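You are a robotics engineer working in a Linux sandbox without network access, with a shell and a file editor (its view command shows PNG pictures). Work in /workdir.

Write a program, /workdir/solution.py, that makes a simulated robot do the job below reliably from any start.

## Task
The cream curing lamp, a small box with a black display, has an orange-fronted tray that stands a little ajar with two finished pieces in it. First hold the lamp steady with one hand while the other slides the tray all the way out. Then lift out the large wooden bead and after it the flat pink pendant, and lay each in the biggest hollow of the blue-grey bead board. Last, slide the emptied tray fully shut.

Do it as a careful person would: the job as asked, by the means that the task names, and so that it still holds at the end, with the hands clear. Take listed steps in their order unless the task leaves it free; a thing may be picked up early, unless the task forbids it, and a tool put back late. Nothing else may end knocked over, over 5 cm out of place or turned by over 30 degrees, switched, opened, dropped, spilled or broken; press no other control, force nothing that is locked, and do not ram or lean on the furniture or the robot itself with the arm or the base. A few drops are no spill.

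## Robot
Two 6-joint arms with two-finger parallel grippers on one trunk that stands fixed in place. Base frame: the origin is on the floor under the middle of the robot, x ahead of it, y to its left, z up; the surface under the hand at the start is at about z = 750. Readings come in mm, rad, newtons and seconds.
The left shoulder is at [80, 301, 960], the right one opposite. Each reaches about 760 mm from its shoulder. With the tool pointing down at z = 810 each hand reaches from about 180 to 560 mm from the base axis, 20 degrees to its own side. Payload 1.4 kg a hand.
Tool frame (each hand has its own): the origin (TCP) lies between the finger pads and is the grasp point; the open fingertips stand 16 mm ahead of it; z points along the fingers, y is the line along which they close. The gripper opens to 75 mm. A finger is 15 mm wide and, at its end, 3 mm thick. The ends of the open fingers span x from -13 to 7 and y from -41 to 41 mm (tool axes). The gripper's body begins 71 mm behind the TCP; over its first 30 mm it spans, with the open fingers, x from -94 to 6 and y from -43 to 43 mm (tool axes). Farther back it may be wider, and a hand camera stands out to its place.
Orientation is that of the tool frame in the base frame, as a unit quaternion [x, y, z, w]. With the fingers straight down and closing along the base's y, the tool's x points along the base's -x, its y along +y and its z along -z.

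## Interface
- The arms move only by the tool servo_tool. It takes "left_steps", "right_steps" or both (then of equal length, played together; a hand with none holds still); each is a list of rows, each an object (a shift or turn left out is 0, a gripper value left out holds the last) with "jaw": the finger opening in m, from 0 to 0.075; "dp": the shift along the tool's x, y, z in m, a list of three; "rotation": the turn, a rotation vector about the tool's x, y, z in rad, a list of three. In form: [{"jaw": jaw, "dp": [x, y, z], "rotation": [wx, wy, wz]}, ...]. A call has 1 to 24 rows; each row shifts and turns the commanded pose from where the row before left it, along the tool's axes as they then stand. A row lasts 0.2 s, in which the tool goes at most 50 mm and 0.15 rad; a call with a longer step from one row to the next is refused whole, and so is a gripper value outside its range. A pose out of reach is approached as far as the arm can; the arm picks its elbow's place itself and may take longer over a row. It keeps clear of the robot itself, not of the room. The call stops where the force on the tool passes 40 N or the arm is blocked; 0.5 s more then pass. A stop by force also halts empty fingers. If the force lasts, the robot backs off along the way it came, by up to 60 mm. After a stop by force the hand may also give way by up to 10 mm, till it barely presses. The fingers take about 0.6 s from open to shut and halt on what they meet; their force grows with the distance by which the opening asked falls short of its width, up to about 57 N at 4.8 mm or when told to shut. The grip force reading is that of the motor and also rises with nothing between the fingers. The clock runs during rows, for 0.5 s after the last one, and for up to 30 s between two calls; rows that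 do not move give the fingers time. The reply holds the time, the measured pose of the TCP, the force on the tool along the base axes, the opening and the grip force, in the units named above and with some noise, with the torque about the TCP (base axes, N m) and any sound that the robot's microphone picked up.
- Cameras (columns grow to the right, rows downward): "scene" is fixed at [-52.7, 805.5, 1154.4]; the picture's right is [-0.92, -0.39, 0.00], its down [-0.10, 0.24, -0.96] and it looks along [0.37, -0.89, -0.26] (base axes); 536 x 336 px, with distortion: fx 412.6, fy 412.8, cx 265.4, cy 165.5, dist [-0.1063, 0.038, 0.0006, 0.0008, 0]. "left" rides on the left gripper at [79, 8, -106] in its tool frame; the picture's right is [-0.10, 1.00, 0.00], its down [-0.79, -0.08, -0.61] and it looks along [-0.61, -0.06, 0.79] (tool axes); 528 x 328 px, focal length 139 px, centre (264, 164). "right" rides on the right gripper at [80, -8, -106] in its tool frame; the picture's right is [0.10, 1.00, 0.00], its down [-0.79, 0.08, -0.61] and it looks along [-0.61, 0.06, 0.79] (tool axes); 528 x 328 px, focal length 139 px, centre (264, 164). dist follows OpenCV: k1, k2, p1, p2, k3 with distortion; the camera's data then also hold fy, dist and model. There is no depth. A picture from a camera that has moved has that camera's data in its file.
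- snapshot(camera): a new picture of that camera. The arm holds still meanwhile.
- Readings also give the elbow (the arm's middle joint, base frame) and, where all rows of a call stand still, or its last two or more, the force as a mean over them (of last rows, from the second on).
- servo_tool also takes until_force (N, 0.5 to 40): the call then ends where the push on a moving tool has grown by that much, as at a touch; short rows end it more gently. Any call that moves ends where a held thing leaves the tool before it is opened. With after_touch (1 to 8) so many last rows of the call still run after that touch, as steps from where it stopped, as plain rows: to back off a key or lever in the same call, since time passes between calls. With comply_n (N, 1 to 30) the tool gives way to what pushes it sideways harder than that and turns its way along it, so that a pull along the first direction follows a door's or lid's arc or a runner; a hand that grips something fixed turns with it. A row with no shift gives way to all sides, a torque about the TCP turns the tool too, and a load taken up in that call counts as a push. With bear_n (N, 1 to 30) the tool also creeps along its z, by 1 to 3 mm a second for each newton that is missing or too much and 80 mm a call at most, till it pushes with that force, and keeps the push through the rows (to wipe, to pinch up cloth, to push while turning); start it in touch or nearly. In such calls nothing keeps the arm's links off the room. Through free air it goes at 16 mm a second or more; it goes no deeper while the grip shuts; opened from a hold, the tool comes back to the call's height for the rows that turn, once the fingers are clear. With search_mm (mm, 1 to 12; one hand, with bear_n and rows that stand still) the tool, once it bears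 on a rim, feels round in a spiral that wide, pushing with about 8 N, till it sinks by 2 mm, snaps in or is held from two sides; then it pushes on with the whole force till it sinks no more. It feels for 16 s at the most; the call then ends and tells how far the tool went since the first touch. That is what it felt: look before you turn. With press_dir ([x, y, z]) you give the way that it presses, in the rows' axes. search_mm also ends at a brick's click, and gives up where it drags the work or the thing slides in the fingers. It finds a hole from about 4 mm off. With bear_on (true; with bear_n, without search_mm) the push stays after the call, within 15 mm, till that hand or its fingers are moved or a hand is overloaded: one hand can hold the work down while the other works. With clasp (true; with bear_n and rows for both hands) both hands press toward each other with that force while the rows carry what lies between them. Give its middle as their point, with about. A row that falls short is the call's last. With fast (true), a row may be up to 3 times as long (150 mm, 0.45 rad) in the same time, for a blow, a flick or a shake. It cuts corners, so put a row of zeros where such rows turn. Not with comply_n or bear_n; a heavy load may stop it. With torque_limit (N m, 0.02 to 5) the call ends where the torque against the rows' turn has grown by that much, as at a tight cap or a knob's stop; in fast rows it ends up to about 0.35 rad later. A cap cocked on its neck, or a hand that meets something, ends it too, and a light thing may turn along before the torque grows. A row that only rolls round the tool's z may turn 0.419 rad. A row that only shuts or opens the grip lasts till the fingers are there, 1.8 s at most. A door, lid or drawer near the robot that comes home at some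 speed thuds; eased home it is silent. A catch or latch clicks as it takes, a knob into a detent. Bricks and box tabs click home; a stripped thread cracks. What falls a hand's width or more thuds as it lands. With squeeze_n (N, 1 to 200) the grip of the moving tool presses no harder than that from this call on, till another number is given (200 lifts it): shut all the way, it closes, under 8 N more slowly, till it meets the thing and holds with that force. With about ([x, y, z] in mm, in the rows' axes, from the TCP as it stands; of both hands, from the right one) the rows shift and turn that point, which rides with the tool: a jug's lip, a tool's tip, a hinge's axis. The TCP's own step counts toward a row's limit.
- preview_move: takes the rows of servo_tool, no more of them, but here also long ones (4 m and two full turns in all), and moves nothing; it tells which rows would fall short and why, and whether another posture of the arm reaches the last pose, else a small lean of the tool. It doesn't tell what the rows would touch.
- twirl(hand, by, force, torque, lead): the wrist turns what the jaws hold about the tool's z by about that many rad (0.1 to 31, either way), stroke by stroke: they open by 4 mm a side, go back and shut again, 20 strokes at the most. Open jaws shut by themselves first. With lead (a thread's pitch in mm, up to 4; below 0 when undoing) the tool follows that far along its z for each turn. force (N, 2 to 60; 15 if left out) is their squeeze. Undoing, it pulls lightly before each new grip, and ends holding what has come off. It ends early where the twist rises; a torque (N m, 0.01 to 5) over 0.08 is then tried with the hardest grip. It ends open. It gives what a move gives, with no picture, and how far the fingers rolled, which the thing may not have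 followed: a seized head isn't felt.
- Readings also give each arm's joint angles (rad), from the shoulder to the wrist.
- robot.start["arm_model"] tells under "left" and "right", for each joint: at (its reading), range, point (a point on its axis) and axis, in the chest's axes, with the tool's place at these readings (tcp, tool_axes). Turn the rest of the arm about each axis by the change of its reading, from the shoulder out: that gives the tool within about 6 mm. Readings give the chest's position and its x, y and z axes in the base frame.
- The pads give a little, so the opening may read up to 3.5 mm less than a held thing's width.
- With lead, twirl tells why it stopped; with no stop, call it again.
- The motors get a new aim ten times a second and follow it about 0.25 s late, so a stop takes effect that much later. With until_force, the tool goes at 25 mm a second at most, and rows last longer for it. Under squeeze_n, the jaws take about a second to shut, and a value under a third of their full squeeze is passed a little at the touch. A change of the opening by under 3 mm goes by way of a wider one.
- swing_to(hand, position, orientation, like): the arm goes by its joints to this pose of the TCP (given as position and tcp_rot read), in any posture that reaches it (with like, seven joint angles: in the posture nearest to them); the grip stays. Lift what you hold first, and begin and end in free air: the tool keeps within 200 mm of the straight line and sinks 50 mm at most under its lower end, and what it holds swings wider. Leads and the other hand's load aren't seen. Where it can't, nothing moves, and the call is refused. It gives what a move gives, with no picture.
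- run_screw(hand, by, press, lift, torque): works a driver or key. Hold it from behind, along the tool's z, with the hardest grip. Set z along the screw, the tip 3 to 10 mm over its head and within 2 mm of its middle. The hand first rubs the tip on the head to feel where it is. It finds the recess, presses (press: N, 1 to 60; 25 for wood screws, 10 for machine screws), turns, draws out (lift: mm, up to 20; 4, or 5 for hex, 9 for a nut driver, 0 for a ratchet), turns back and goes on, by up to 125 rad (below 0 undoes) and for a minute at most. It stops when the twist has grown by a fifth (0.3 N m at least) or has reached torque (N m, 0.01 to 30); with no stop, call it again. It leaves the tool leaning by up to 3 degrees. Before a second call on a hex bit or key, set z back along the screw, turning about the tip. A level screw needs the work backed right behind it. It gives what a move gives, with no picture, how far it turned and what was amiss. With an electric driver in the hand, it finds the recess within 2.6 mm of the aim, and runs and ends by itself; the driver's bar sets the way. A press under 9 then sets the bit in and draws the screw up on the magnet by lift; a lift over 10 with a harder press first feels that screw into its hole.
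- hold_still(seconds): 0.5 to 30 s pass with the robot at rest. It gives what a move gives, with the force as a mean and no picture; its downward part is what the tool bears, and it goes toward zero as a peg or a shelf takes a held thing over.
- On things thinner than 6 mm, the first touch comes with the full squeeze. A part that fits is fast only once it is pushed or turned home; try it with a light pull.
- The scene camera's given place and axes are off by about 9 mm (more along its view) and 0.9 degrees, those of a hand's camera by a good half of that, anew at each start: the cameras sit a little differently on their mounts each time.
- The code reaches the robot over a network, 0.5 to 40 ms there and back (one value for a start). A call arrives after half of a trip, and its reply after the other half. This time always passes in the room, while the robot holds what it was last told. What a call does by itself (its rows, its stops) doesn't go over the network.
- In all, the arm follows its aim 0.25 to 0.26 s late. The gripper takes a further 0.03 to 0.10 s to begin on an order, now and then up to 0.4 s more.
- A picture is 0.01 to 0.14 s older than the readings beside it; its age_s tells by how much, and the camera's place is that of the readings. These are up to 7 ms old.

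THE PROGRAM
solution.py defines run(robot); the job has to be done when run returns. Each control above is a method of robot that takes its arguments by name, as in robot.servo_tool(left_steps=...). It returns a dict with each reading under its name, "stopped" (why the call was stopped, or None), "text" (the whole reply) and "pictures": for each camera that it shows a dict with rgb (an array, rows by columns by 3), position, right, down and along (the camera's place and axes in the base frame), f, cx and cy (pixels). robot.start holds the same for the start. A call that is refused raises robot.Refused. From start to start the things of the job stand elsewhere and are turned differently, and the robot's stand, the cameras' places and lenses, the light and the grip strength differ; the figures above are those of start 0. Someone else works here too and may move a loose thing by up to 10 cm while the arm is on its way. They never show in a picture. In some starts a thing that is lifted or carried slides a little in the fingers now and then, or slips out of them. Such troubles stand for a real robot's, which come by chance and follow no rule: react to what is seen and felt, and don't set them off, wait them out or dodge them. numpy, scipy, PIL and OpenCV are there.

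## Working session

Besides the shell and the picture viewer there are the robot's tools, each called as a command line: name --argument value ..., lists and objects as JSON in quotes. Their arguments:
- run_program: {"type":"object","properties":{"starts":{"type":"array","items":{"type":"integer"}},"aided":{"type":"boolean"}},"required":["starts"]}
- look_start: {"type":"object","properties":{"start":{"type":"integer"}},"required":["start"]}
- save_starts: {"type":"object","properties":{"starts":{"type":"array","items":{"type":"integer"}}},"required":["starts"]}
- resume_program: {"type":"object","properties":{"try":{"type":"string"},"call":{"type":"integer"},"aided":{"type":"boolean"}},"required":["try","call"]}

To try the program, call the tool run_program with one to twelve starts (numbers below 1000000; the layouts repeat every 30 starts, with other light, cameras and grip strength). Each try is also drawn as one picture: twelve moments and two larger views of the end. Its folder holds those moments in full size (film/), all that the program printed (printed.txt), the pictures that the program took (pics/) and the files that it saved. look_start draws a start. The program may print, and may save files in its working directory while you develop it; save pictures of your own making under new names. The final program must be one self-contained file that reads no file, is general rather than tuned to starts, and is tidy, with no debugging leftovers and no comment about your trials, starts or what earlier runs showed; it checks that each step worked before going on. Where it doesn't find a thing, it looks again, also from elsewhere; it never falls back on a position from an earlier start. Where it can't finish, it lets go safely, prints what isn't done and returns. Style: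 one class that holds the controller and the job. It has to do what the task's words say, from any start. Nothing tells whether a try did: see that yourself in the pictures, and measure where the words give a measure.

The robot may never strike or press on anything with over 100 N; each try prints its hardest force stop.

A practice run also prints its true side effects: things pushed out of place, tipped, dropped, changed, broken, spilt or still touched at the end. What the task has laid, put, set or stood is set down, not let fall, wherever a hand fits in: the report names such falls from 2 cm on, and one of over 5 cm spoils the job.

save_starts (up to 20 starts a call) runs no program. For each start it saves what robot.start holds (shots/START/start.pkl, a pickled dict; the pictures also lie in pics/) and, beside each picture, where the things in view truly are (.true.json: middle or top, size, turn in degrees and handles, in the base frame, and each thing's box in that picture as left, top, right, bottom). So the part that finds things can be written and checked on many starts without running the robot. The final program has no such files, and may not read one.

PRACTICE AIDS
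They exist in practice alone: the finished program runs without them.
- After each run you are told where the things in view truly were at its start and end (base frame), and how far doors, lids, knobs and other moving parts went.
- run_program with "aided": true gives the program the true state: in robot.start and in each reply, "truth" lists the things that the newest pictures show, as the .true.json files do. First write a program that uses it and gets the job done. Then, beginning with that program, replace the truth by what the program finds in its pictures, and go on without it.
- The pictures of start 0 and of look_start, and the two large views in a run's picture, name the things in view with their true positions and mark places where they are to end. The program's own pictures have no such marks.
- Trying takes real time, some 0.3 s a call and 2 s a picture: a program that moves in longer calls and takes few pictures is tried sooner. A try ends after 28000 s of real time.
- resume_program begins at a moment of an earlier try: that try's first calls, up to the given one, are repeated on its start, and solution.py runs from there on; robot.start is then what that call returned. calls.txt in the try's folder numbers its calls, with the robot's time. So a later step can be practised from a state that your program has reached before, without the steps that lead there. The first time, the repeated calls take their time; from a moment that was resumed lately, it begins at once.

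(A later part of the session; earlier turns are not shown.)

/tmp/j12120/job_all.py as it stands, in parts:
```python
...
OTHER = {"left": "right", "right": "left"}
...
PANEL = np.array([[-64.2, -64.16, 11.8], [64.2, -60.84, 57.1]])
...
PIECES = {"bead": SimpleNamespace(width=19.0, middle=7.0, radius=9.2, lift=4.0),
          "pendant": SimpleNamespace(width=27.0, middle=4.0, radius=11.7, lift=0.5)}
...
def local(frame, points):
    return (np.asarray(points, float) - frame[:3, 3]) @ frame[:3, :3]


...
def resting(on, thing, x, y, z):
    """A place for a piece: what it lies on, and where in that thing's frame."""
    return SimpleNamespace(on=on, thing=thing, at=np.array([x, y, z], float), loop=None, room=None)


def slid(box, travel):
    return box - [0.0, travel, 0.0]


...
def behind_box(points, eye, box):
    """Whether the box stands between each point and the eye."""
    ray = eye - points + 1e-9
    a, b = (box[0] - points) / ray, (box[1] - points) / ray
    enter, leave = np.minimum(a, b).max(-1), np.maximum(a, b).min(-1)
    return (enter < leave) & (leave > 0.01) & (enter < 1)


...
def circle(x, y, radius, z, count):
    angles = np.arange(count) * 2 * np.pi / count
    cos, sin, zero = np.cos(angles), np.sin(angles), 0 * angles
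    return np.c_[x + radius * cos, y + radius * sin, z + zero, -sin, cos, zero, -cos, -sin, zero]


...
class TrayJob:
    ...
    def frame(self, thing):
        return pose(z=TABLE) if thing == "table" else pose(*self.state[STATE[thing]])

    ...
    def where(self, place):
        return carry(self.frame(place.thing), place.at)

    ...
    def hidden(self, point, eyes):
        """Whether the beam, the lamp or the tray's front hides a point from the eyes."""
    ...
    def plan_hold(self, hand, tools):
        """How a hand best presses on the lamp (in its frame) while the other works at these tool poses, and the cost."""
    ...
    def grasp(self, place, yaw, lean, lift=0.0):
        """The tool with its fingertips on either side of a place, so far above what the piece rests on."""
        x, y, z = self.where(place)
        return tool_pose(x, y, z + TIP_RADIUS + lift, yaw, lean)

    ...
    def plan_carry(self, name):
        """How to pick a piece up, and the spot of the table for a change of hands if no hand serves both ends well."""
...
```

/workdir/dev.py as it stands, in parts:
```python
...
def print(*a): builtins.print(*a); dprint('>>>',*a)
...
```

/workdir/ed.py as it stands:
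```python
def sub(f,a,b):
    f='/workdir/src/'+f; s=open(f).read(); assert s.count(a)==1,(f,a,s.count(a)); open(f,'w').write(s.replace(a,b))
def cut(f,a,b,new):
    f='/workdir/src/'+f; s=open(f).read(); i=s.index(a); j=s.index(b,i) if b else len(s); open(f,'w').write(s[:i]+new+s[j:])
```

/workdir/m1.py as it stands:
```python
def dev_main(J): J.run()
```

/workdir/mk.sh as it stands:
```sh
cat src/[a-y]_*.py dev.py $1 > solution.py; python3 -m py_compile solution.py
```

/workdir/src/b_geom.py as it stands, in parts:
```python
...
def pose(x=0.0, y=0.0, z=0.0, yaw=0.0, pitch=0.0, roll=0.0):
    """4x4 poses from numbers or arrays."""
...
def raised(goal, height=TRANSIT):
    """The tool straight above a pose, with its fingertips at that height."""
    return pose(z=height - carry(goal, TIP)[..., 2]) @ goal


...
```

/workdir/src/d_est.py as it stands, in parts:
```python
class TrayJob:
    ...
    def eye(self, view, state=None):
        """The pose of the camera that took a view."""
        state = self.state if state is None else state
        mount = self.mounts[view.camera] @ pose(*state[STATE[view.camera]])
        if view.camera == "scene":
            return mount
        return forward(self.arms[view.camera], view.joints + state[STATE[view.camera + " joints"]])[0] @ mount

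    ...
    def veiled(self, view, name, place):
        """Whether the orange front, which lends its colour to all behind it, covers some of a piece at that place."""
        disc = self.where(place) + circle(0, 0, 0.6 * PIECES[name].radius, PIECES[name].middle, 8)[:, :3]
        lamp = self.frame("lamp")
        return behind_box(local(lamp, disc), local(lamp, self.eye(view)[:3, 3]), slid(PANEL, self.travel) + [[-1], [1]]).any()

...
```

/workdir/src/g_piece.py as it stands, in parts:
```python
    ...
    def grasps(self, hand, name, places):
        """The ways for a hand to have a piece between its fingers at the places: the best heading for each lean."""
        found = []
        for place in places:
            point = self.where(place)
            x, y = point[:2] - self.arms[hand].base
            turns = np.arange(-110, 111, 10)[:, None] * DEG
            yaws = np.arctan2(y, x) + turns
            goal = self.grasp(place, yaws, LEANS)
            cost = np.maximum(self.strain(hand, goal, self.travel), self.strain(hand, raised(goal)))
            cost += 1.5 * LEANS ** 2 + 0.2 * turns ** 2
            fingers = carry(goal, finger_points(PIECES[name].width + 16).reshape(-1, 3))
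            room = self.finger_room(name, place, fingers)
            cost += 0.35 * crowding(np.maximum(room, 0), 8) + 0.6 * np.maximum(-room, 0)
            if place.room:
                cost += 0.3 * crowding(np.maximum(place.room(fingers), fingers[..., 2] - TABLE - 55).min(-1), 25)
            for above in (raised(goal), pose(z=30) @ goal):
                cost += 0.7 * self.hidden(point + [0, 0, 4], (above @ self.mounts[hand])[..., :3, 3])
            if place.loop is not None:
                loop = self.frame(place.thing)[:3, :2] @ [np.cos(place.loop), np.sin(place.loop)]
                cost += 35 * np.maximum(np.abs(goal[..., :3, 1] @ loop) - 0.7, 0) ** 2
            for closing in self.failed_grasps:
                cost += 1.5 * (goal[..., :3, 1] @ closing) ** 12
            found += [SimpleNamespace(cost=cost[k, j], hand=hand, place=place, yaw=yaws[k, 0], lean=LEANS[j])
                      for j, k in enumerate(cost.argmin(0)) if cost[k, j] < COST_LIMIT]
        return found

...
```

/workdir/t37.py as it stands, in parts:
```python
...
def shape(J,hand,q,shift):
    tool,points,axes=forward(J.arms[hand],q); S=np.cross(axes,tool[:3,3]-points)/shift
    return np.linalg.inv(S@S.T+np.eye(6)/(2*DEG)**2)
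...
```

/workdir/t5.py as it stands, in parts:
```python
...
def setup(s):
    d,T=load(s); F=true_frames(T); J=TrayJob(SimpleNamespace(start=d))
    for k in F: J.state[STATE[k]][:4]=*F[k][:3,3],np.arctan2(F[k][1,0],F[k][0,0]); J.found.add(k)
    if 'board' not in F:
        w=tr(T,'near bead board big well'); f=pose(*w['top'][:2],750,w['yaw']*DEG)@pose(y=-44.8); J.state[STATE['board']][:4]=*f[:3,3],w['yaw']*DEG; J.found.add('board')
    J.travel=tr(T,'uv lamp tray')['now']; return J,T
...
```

```bash
cd /workdir && cat t63.py; sed -n 1,200p src/e_move.py
```

```text
from offline import *
from t5 import setup
for st in map(int,sys.argv[1:]):
    J,T=setup(st); J.travel=95.
    J.pieces={'bead':resting('tray','lamp',-22,-117,14),'pendant':resting('tray','lamp',15,-115,14)}; J.pieces['pendant'].loop=np.pi/2
    def relay_places():
        P=[resting('table','table',x,y,0) for x,y in((420,0),(470,-30),(380,-50))]
        for p in P: p.room=lambda pts:np.full(pts.shape[:-1],70.)
        return P
    J.relay_places=relay_places
    S=[]; J.say=lambda *a:S.append(a)
    out='%2d'%st
    for name in PIECES:
        t=time.time(); pick,relay=J.plan_carry(name); t=time.time()-t
        hc=J.plan_hold(OTHER[pick.hand],J.grasp(pick.place,pick.yaw,pick.lean)[None])[1]
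        out+=' | %s %-5s %-5s total %4.1f pick %4.1f lean %4.1f hold %5.1f cpu %.0f'%(name[0],pick.hand,'relay' if relay else '',S[-1][2],pick.cost,pick.lean,hc,t)
        J.pieces[name]=resting('big hollow','board',30,44,4)
    print(out,flush=True)

    # ------------------------------------------------------------ moving

    def follow(self, hand, path, jaw=None, lead=1.0):
        """Run through joint angles, leading each joint by that share of the lag that its friction causes."""
        arm, q = self.arms[hand], self.joints[hand]
        if self.command[hand] is None:
            self.take_command(hand)
        drag, sag = joint_lags(arm, q)
        side = self.sides[hand]
        extra = np.clip(self.command[hand] - q - sag - side * drag, -drag, drag)
        aim, rows = forward(arm, self.command[hand])[0], []
        for target in np.asarray(path) - self.offsets(hand):
            drag, sag = joint_lags(arm, target)
            turned = np.clip(side + 4 * (target - q) / drag, -1, 1)
            extra = extra * np.exp(-np.abs(target - q) / (15 * DEG) - 0.35 * np.abs(turned - side))
            creep = abs(target[2] - q[2]) / 0.025 * (min(target[2], q[2]) < STRETCHED)
            side, q = turned * lead, target
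            lag = sag + side * drag + extra * lead
            goal = forward(arm, q + lag)[0]
            step = twist_between(aim, goal)
            for left in range(int(max(np.linalg.norm(step[:3]) / 48, np.linalg.norm(step[3:]) / 0.145, creep)) + 1, 0, -1):
                step = twist_between(aim, goal) / left
                rows.append({"dp": (step[:3] / 1000).tolist(), "rotation": step[3:].tolist()})
                aim = aim @ from_twist(step)
        before = self.joints[hand], self.command[hand], self.sides[hand]  #DEV
        if jaw is not None and not self.holds(hand):
            rows[0]["jaw"] = jaw / 1000
        self.command[hand] = None
        for first in range(0, len(rows), 24):
            reply = self.call("servo_tool", **{hand + "_steps": rows[first:first + 24]})
            if reply["stopped"]:
                raise RuntimeError(f"the {hand} hand was stopped: {reply['stopped']}")
            if "out of reach" in reply["text"]:
                self.margin += 0.0 if "other arm" in reply["text"] else 8.0
                if np.linalg.norm(self.miss(hand, forward(arm, path[-1])[0])) > 15:
                    raise RuntimeError(f"the {hand} arm could not follow its way")
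                return
        self.command[hand], self.sides[hand] = q + lag, side
        self.note4(hand, before, np.asarray(path) - self.offsets(hand), lead < 1)  #DEV

    def take_command(self, hand):
        """Set the arm's commanded pose, unknown at the start and after a stop, to a known one."""
        q = self.joints[hand]
        here = forward(self.arms[hand], q)[0]
        try:
            self.call("swing_to", hand=hand, position=here[:3, 3].tolist(), like=np.insert(q, 2, 0.0).tolist(),
                      orientation=Rotation.from_matrix(here[:3, :3]).as_quat().tolist())
        except self.robot.Refused as refusal:
            print(f"The {hand} arm goes on from its measured pose: {refusal}")
        self.command[hand], self.sides[hand] = q, np.zeros(6)

    def relax(self, hand):
        """Lead the joints by less than their friction, so that the hand stays where it is and presses on nothing."""
        self.follow(hand, [self.angles(hand)], lead=0.4)

    def holds(self, hand):
        return self.held is not None and self.held.hand == hand

    def miss(self, hand, goal):
        """The way from the fingertips to where the goal has them."""
        return carry(goal, TIP) - carry(self.tool(hand), TIP)

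    def move(self, hand, goal, step=20.0, tolerance=None, jaw=None):
        """Go straight to a pose in rows of the given length; then correct till it is met within the tolerance."""
        for _ in range(6 if tolerance else 1):
            here = self.tool(hand)
            way = twist_between(here, goal)
            shares = eased(max(np.linalg.norm(way[:3]) / step, np.linalg.norm(way[3:]) / 0.1))
            poses = np.array([here @ from_twist(way * share) for share in shares])
            path, short = inverse(self.arms[hand], poses, np.tile(self.angles(hand), (len(poses), 1)), 0.03)
            if short.max() > 5:
                raise RuntimeError(f"the {hand} hand cannot reach its goal")
            self.follow(hand, path, jaw)
            jaw = None
            if tolerance and np.linalg.norm(self.miss(hand, goal)) < tolerance:
                break
        if tolerance and np.linalg.norm(self.miss(hand, goal)) > tolerance + 5:
            self.command[hand] = None
            raise RuntimeError(f"the {hand} hand does not settle at its goal")

    def rise(self, hand):
        """Lift the hand to the transit height: straight up, or drawing in if the arm is too short for that."""
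        here, arm = self.tool(hand), self.arms[hand]
        way = TRANSIT - carry(here, TIP)[2]
        if way > 8:
            goals = pose(*np.outer(arm.base - here[:2, 3], [0, 0.03, 0.06, 0.1])) @ raised(here)
            short = inverse(arm, goals, np.tile(self.angles(hand), (len(goals), 1)), 0.03)[1]
            self.move(hand, goals[np.argmax(short < 2)], min(12, way / 6))

    def go(self, hand, goal, jaw=None):
        """Go by the joints to a pose at transit height or above, on a way that bends round the other arm."""
        def path(bend, shares):
            return start + (end - start) * shares[:, None] + bend[..., None, :] * np.sin(np.pi * shares)[:, None]

        def cost(*bend):
            bend = np.stack(bend, -1)
            q = path(bend, np.linspace(0, 1, 16)[1:-1])
            spheres = arm_spheres(arm, q)
            lowest = np.minimum((spheres[..., 2] - ARM_RADII).min(-1), carry(forward(arm, q)[0], TIP)[..., 2])
            total = crowding(arm_gap(spheres, other) - 10, 40) + crowding(self.frame_gap(hand, q), self.margin)
            total += crowding(lowest - TRANSIT + 30, 25) + crowding(np.minimum(q - arm.limits[0], arm.limits[1] - q).min(-1), 0.04)
            return (total.mean(-1) + total.max(-1)) / 2 + (bend ** 2).sum(-1)

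        self.rise(hand)
        arm, start = self.arms[hand], self.angles(hand)
        end, short = inverse(arm, goal, margin=0.05)
        if short > 5:
            raise RuntimeError(f"the {hand} hand cannot reach its goal")
        other, bend = arm_spheres(self.arms[OTHER[hand]], self.angles(OTHER[hand])), np.zeros(6)
        total = cost(*bend)
        if total > 0.3:
            widest = np.array([0.5, 0.7, 0.7, 0.4, 0.01, 0.8])
            other_bend, other_total = self.search(cost, -widest, widest, 300)
            self.say('bend', hand, total, other_total, other_bend)  #DEV
            if other_total < total:
                bend, total = other_bend, other_total
        if total > COST_LIMIT:
            raise RuntimeError(f"the {hand} hand has no free way to its goal")
        q = path(bend, np.linspace(0, 1, 40))
        lengths = (np.linalg.norm(np.diff(points, axis=0), axis=1).sum() for points in (forward(arm, q)[0][:, :3, 3] / 40, q / 0.13))
        self.follow(hand, path(bend, eased(max(lengths) + 1)), jaw)
        if np.linalg.norm(self.miss(hand, goal)) > 25:
            self.command[hand] = None
            raise RuntimeError(f"the {hand} hand fell short of its goal")

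    def park(self, hand):
        """Tuck the hand in at its own side, high above the table."""
        x, y = self.arms[hand].base
        goal = tool_pose(x + 190, y + 120 * np.sign(y), TABLE + 230, 0.56 * np.sign(y), 0.15)
        if np.linalg.norm(self.miss(hand, goal)) > 20:
            self.go(hand, goal, jaw=75)

    def grip(self, hand, jaw, **options):
        """Open or shut the fingers; false if that was cut short."""
        return not self.call("servo_tool", **{hand + "_steps": [{"jaw": min(jaw, 75) / 1000}]}, **options)["stopped"]

    # ------------------------------------------------------------ planning

    def search(self, cost, low, high, count=800):
        """The parameters between low and high that cost least, and their cost."""
        low, high = np.array(low, float), np.array(high, float)
        trials = self.rng.uniform(low, high, (count, len(low)))
        costs = cost(*trials.T)
        for spread in (0.15, 0.1, 0.06, 0.04, 0.02):
            best = np.argsort(costs)[:12]
            more = np.repeat(trials[best], 12, 0)
            more = np.clip(more + spread * (high - low) * self.rng.normal(size=more.shape), low, high)
            trials, costs = np.r_[trials[best], more], np.r_[costs[best], cost(*more.T)]
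        return trials[costs.argmin()], costs.min()

    def frame_gap(self, hand, q):
        """How far the hand stays outside the room that the robot keeps round its beam, post and shoulder."""
        arm = self.arms[hand]
        tool = forward(arm, q)[0]
        centres, radii = carry(tool, HAND_SPHERES[:, :3]), HAND_SPHERES[:, 3]
        shoulder = np.hypot(np.linalg.norm(centres[..., :2] - arm.base, axis=-1), np.maximum(centres[..., 2] - 1000, 0))
        body = np.min([box_distance(centres, BEAM) - 10, box_distance(centres, POST) - 10, shoulder - 48], 0) - radii
        fingers = box_distance(carry(tool, finger_points(75, 6).reshape(-1, 3)), BEAM) - 8
        return np.minimum(body.min(-1), fingers.min(-1))

    def lamp_gap(self, points, radii, travel):
        """Least distance of spheres from the lamp's body, and from the tray's front."""
        points = local(self.frame("lamp"), points)
        front = np.minimum(box_distance(points, slid(PANEL, travel)), box_distance(points, slid(KNOB, travel), 5))
        return (box_distance(points, LAMP_BODY, 6) - radii).min(-1), (front - radii).min(-1)

    def strain(self, hand, goal, travel=None, other=None):
        """Cost of tool poses for reach and for the room round the hand's body and camera."""
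        q, short = inverse(self.arms[hand], goal, margin=0.09)
        spheres = arm_spheres(self.arms[hand], q)
        cost = np.where(short > 0.5, COST_LIMIT + short, 0)
        cost += 5 * np.maximum(0.9 - q[..., 2], 0) ** 2 + 25 * np.maximum(STRETCHED - q[..., 2], 0) ** 2
        cost += crowding(self.frame_gap(hand, q), self.margin)
        cost += 0.3 * crowding((spheres[..., 2] - ARM_RADII).min(-1) - TABLE, 70)
        if travel is not None:
            cost += crowding(np.minimum(*self.lamp_gap(spheres, ARM_RADII, travel)), 12)
        if other is not None:
            gap = arm_gap(spheres, other)
            cost += crowding(gap + 15, 80) + 0.5 * crowding(gap - 20, 20)
        return cost

    def hidden(self, point, eyes):
        """Whether the beam, the lamp or the tray's front hides a point from the eyes."""
        hidden = behind_box(point, eyes, BEAM)
        if "lamp" in self.found:
            point, eyes = local(self.frame("lamp"), point), local(self.frame("lamp"), eyes)
            for box in (LAMP_BODY, slid(PANEL, self.travel)):
                grown = box + [[-12, -12, 0], [12, 12, 0]]
                hidden |= behind_box(point, eyes, grown if box_distance(point, grown) > 0 else box - [0, 0, 1])
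        return hidden

    def blindness(self, hand, tools, points):
        """Cost of tool poses for each of the points that the hand's camera would not show."""
        eyes = tools @ self.mounts[hand]
        total = 0.0
        for point in points:
            right, down, ahead = np.einsum("...i,...ij->j...", point - eyes[..., :3, 3], eyes[..., :3, :3])
            off = np.maximum(np.abs(np.arctan2(down, ahead) - SIGHT) - 0.3, np.abs(np.arctan2(right, ahead)) - 0.9)
            total += np.maximum(np.clip(off / 0.12, 0, 1), self.hidden(point, eyes[..., :3, 3]))
```

```bash
cd /workdir && cat > t71.py <<'E'
from offline import *
from t5 import setup
for st in map(int,sys.argv[1:]):
    J,T=setup(st); J.travel=95.
    J.pieces={'bead':resting('big hollow','board',30,44,4),'pendant':resting('tray','lamp',15,-115,14)}; J.pieces['pendant'].loop=np.pi/2
    def relay_places():
        P=[resting('table','table',x,y,0) for x,y in((420,0),(470,-30),(380,-50))]
        for p in P: p.room=lambda pts:np.full(pts.shape[:-1],70.)
        return P
    J.relay_places=relay_places
    S=[]; J.say=lambda *a:S.append(a)
    name='pendant'
    pick,relay=J.plan_carry(name)
    g=J.grasp(pick.place,pick.yaw,pick.lean,36); eye=(g@J.mounts[pick.hand])[:3,3]
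    disc=J.where(pick.place)+circle(0,0,0.6*PIECES[name].radius,PIECES[name].middle,8)[:,:3]; lamp=J.frame('lamp')
    v=behind_box(local(lamp,disc),local(lamp,eye),slid(PANEL,95)+[[-1],[1]]).any()
    hc=J.plan_hold(OTHER[pick.hand],J.grasp(pick.place,pick.yaw,pick.lean)[None])[1]
    print('%2d %-5s %-5s total %4.1f pick %4.1f lean %4.1f hold %5.1f veiled %d hidden %d eye'%(st,pick.hand,'relay' if relay else '',S[-1][2],pick.cost,pick.lean,hc,v,J.hidden(J.where(pick.place)+[0,0,4],eye)),local(lamp,eye).round(),flush=True)
E
(python3 t71.py 0 1 2 3 4 6 7 8 9 10 11 12 14 > /tmp/o1.txt &  python3 t71.py 15 16 17 18 19 20 21 23 24 25 26 27 28 29 > /tmp/o2.txt; wait); cat /tmp/o1.txt /tmp/o2.txt
```

```text
 0 right       total  6.2 pick  5.8 lean  0.5 hold   0.9 veiled 0 hidden 0 eye [ 139. -107.  121.]
 1 left        total  3.7 pick  1.5 lean  0.3 hold   1.3 veiled 0 hidden 1 eye [ 59. -17. 142.]
 2 left  relay total  1.8 pick  1.3 lean  0.4 hold   0.6 veiled 1 hidden 1 eye [  -7. -230.  133.]
 3 left        total  2.1 pick  1.5 lean  0.4 hold   0.4 veiled 1 hidden 1 eye [  40. -230.  133.]
 4 right       total  5.7 pick  5.2 lean  0.4 hold   2.9 veiled 0 hidden 1 eye [ 93. -27. 133.]
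 6 right       total  1.2 pick  1.1 lean  0.3 hold   0.5 veiled 0 hidden 1 eye [ -12. -222.  144.]
 7 left  relay total  3.6 pick  2.5 lean  0.4 hold   3.1 veiled 1 hidden 1 eye [  28. -231.  133.]
 8 right       total  1.3 pick  1.2 lean  0.3 hold   0.5 veiled 0 hidden 1 eye [ -14. -221.  144.]
 9 right       total  1.2 pick  1.1 lean  0.3 hold   0.5 veiled 0 hidden 1 eye [ -18. -219.  143.]
10 right       total  2.8 pick  2.7 lean  0.3 hold   2.5 veiled 0 hidden 1 eye [  45. -220.  144.]
11 right       total  1.2 pick  1.1 lean  0.3 hold   0.5 veiled 0 hidden 1 eye [ -18. -220.  144.]
12 left  relay total  2.5 pick  2.1 lean  0.3 hold   2.5 veiled 0 hidden 1 eye [  40. -222.  144.]
14 right       total  2.8 pick  1.5 lean  0.4 hold   1.2 veiled 1 hidden 1 eye [  45. -228.  133.]
15 left  relay total  1.5 pick  1.3 lean  0.3 hold   0.6 veiled 0 hidden 1 eye [  39. -222.  144.]
16 right       total  3.1 pick  2.7 lean  0.5 hold   1.5 veiled 1 hidden 1 eye [  27. -239.  121.]
17 left  relay total  5.4 pick  2.0 lean  0.2 hold   1.9 veiled 0 hidden 1 eye [ 29. -16. 155.]
18 right       total  1.8 pick  1.6 lean  0.4 hold   1.4 veiled 1 hidden 1 eye [  59. -225.  133.]
19 right       total  1.8 pick  1.6 lean  0.4 hold   1.1 veiled 1 hidden 1 eye [  57. -226.  133.]
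20 left  relay total  1.7 pick  1.2 lean  0.3 hold   0.5 veiled 0 hidden 1 eye [  47. -220.  144.]
21 right       total  2.8 pick  1.2 lean  0.4 hold   0.3 veiled 1 hidden 1 eye [  -3. -231.  133.]
23 left  relay total  4.0 pick  1.6 lean  0.3 hold   1.1 veiled 0 hidden 1 eye [ 59. -14. 144.]
24 left        total  1.5 pick  1.3 lean  0.4 hold   0.3 veiled 1 hidden 1 eye [  44. -228.  133.]
25 right       total  6.8 pick  6.4 lean  0.5 hold   2.6 veiled 0 hidden 0 eye [ 139. -106.  121.]
26 right       total  1.2 pick  1.1 lean  0.3 hold   0.5 veiled 0 hidden 1 eye [ -15. -221.  144.]
27 left  relay total  1.7 pick  1.3 lean  0.3 hold   0.4 veiled 0 hidden 1 eye [  50. -218.  144.]
28 left        total  4.5 pick  2.8 lean  0.4 hold   3.8 veiled 1 hidden 1 eye [  -8. -230.  133.]
29 right       total  1.3 pick  1.1 lean  0.3 hold   0.5 veiled 0 hidden 1 eye [ -19. -220.  144.]
```

```bash
cd /workdir && grep -n "def behind_box" -A10 src/*.py; grep -n "veiled" src/*.py; cat src/a_head.py
```

```text
src/b_geom.py:70:def behind_box(points, eye, box):
src/b_geom.py-71-    """Whether the box stands between each point and the eye."""
src/b_geom.py-72-    ray = eye - points + 1e-9
src/b_geom.py-73-    a, b = (box[0] - points) / ray, (box[1] - points) / ray
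src/b_geom.py-74-    enter, leave = np.minimum(a, b).max(-1), np.maximum(a, b).min(-1)
src/b_geom.py-75-    return (enter < leave) & (leave > 0.01) & (enter < 1)
src/b_geom.py-76-
src/b_geom.py-77-
src/b_geom.py-78-# ---------------------------------------------------------------- arms
src/b_geom.py-79-
src/b_geom.py-80-def arm_model(start, hand):
src/d_est.py:240:    def veiled(self, view, name, place):
src/d_est.py:263:                places += [place] * (not self.veiled(view, name, place))
src/g_piece.py:164:        hidden = self.hidden(plane[:3, 3], eye[:3, 3]) or self.veiled(view, name, pick.place)
"""Open the curing lamp's tray, lay its bead and pendant in the bead board, and shut it again.

Known outlines (fingers, lamp, board) are fitted to the pictures.  A Kalman filter turns these
fits into the places of the lamp and the board and into the errors of joints and camera mounts.
Hand poses come from a random search over reach and clearance.  Units are mm and rad.
"""
from types import SimpleNamespace

import cv2
import numpy as np
from scipy.ndimage import gaussian_filter1d, map_coordinates
from scipy.spatial.transform import Rotation

DEG = np.pi / 180
TABLE = 750.0
HANDS = ("left", "right")
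OTHER = {"left": "right", "right": "left"}
JOINTS = [0, 1, 3, 4, 5, 6]

# The beam that carries the arms, and the post that it sits on.
BEAM = np.array([[-90.0, -440.0, 788.0], [152.0, 440.0, 854.0]])
POST = np.array([[-45.0, -40.0, 0.0], [45.0, 40.0, 1600.0]])

# Lamp frame: on the table under the lamp's middle; the tray slides out along -y.
LAMP_TOP = 79.0
DISPLAY_FRAME = (-50.35, 6.39, -43.34, -16.54)
DISPLAY = (-46.37, 2.33, -39.27, -20.73)
LAMP_MARKS = [(-22.0, -30.0, LAMP_TOP + 1), (40.0, -30.0, LAMP_TOP + 1), (0.0, 40.0, LAMP_TOP + 1)]
START_KEY = (40.0, -30.0, 9.16)
SCREWS = [(x, y, 3.9) for x in (-63.05, 63.05) for y in (-48.0, 48.0)]
LAMP_BODY = np.array([[-75.0, -60.0, 0.0], [75.0, 60.0, LAMP_TOP]])
PANEL = np.array([[-64.2, -64.16, 11.8], [64.2, -60.84, 57.1]])
KNOB = np.array([[-8.0, -85.0, 26.0], [8.0, -64.0, 42.0]])
PAN = np.array([[-57.0, -61.0, 11.0], [57.0, 45.0, 20.0]])
PAN_FLOOR = (-52.0, 52.0, -55.0, 43.0)
TRAY_FLOOR = 14.0
TRAY_STROKE = 95.0

# Board frame: on the table under the board's middle; the hollows lie toward +y.
BOARD_TOP = 15.0
BOARD = (-135.0, 135.0, -93.5, 93.5)
BIG_HOLLOW = (-58.5, 58.5, -1.4, 77.9)
SMALL_HOLLOWS = [(*x, *y) for x in ((-119.5, -63.0), (63.0, 119.5)) for y in ((-1.0, 40.1), (44.7, 86.0))]
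GROOVES = (-122.0, 122.0, -74.2, -21.3)
HOLLOW_FLOOR = 4.0
BIG_FLOOR = (-54.5, 54.5, 13.8, 75.8)
TOPS = {"lamp": LAMP_TOP, "board": BOARD_TOP}

# Width; height and radius of the coloured part; how far above its rest the fingertips aim to grip it.
PIECES = {"bead": SimpleNamespace(width=19.0, middle=7.0, radius=9.2, lift=4.0),
          "pendant": SimpleNamespace(width=27.0, middle=4.0, radius=11.7, lift=0.5)}

# Height of the fingertips on the way from place to place: above the lamp and the jars.
TRANSIT = TABLE + 108.0
# Where a hand camera sees best, past its fingers: the angle downward from its axis.
SIGHT = -0.47
# With the elbow bent by less than this, the forearm is slow to follow its motor.
STRETCHED = 0.7
HOOK_JAW = 40.0
SQUEEZE = 12.0
LEANS = np.linspace(-0.2, 0.6, 9)
# A plan that costs more than this is out of reach or too tight.
COST_LIMIT = 12.0
HOLD_LIMIT = 6.0

# Slices of the filter's state.
STATE = {"left joints": slice(0, 6), "right joints": slice(6, 12), "left": slice(12, 18),
         "right": slice(18, 24), "scene": slice(24, 30), "lamp": slice(30, 36), "board": slice(36, 42)}
```

```bash
cd /workdir && python3 - <<'E'
from ed import *
sub('d_est.py','''    def veiled(self, view, name, place):
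        """Whether the orange front, which lends its colour to all behind it, covers some of a piece at that place."""
        disc = self.where(place) + circle(0, 0, 0.6 * PIECES[name].radius, PIECES[name].middle, 8)[:, :3]
        lamp = self.frame("lamp")
        return behind_box(local(lamp, disc), local(lamp, self.eye(view)[:3, 3]), slid(PANEL, self.travel) + [[-1], [1]]).any()
''','''    def veiled(self, name, place, eyes):
        """Whether the orange front, which lends its colour to all behind it, covers some of a piece at that place."""
        disc = self.where(place) + circle(0, 0, 0.6 * PIECES[name].radius, PIECES[name].middle, 8)[:, :3]
        lamp = self.frame("lamp")
        return behind_box(local(lamp, disc), local(lamp, eyes)[..., None, :], slid(PANEL, self.travel) + [[-1], [1]]).any(-1)
''')
sub('d_est.py','(not self.veiled(view, name, place))','(not self.veiled(name, place, eye[:3, 3]))')
sub('g_piece.py','self.veiled(view, name, pick.place)','self.veiled(name, pick.place, eye[:3, 3])')
sub('g_piece.py','''            for above in (raised(goal), pose(z=30) @ goal):
                cost += 0.7 * self.hidden(point + [0, 0, 4], (above @ self.mounts[hand])[..., :3, 3])
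''','''            for above in (raised(goal), pose(z=34) @ goal):
                eyes = (above @ self.mounts[hand])[..., :3, 3]
                cost += 0.7 * self.hidden(point + [0, 0, 4], eyes) + 1.5 * self.veiled(name, place, eyes)
''')
E
grep -n "def local" -A5 src/b_geom.py
(python3 t71.py 0 1 2 3 4 6 7 8 9 10 11 12 14 > /tmp/o1.txt &  python3 t71.py 15 16 17 18 19 20 21 23 24 25 26 27 28 29 > /tmp/o2.txt; wait); cat /tmp/o1.txt /tmp/o2.txt
```

```text
39:def local(frame, points):
40-    return (np.asarray(points, float) - frame[:3, 3]) @ frame[:3, :3]
41-
42-
43-def wrap(angle):
44-    return (angle + np.pi) % (2 * np.pi) - np.pi
 0 right       total  6.2 pick  5.8 lean  0.5 hold   0.9 veiled 0 hidden 0 eye [ 139. -107.  121.]
 1 left        total  3.7 pick  1.5 lean  0.3 hold   1.3 veiled 0 hidden 1 eye [ 59. -17. 142.]
 2 left  relay total  1.8 pick  1.5 lean  0.3 hold   1.4 veiled 0 hidden 1 eye [  -6. -222.  144.]
 3 left        total  2.4 pick  1.4 lean  0.3 hold   0.6 veiled 0 hidden 1 eye [  38. -222.  144.]
 4 right       total  5.7 pick  5.2 lean  0.4 hold   2.9 veiled 0 hidden 1 eye [ 93. -27. 133.]
 6 right       total  1.2 pick  1.1 lean  0.3 hold   0.5 veiled 0 hidden 1 eye [ -12. -222.  144.]
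 7 left  relay total  3.5 pick  2.5 lean  0.3 hold   3.7 veiled 0 hidden 0 eye [ -46. -205.  144.]
 8 right       total  1.3 pick  1.2 lean  0.3 hold   0.5 veiled 0 hidden 1 eye [ -14. -221.  144.]
 9 right       total  1.2 pick  1.1 lean  0.3 hold   0.5 veiled 0 hidden 1 eye [ -18. -219.  143.]
10 right       total  2.8 pick  2.7 lean  0.3 hold   2.5 veiled 0 hidden 1 eye [  45. -220.  144.]
11 right       total  1.2 pick  1.1 lean  0.3 hold   0.5 veiled 0 hidden 1 eye [ -18. -220.  144.]
12 left  relay total  2.5 pick  2.2 lean  0.2 hold   2.6 veiled 0 hidden 0 eye [   2. -214.  155.]
14 right       total  3.1 pick  1.5 lean  0.3 hold   1.6 veiled 0 hidden 0 eye [  78. -204.  144.]
15 left  relay total  1.5 pick  1.3 lean  0.3 hold   0.6 veiled 0 hidden 1 eye [  39. -222.  144.]
16 right       total  4.6 pick  4.2 lean  0.5 hold   1.5 veiled 1 hidden 1 eye [  27. -239.  121.]
17 left  relay total  5.4 pick  2.0 lean  0.2 hold   1.9 veiled 0 hidden 1 eye [ 29. -16. 155.]
18 right       total  2.5 pick  2.3 lean  0.3 hold   2.8 veiled 0 hidden 1 eye [  56. -217.  144.]
19 right       total  2.9 pick  2.8 lean  0.3 hold   1.7 veiled 0 hidden 0 eye [  88. -198.  144.]
20 left  relay total  1.7 pick  1.2 lean  0.3 hold   0.5 veiled 0 hidden 1 eye [  47. -220.  144.]
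21 right       total  3.4 pick  1.1 lean  0.3 hold   0.5 veiled 0 hidden 1 eye [ -20. -218.  144.]
23 left  relay total  4.0 pick  1.6 lean  0.3 hold   1.1 veiled 0 hidden 1 eye [ 59. -14. 144.]
24 left        total  1.6 pick  1.3 lean  0.3 hold   0.4 veiled 0 hidden 1 eye [  42. -220.  144.]
25 right       total  6.8 pick  6.4 lean  0.5 hold   2.6 veiled 0 hidden 0 eye [ 139. -106.  121.]
26 right       total  1.2 pick  1.1 lean  0.3 hold   0.5 veiled 0 hidden 1 eye [ -15. -221.  144.]
27 left  relay total  1.7 pick  1.3 lean  0.3 hold   0.4 veiled 0 hidden 1 eye [  50. -218.  144.]
28 right       total  5.1 pick  4.9 lean  0.4 hold   3.6 veiled 0 hidden 1 eye [  76. -215.  133.]
29 right       total  1.3 pick  1.1 lean  0.3 hold   0.5 veiled 0 hidden 1 eye [ -19. -220.  144.]
```

```bash
cd /workdir && sh mk.sh m1.py && cp -r src src_bak9 && echo ok
```

```text
ok
```

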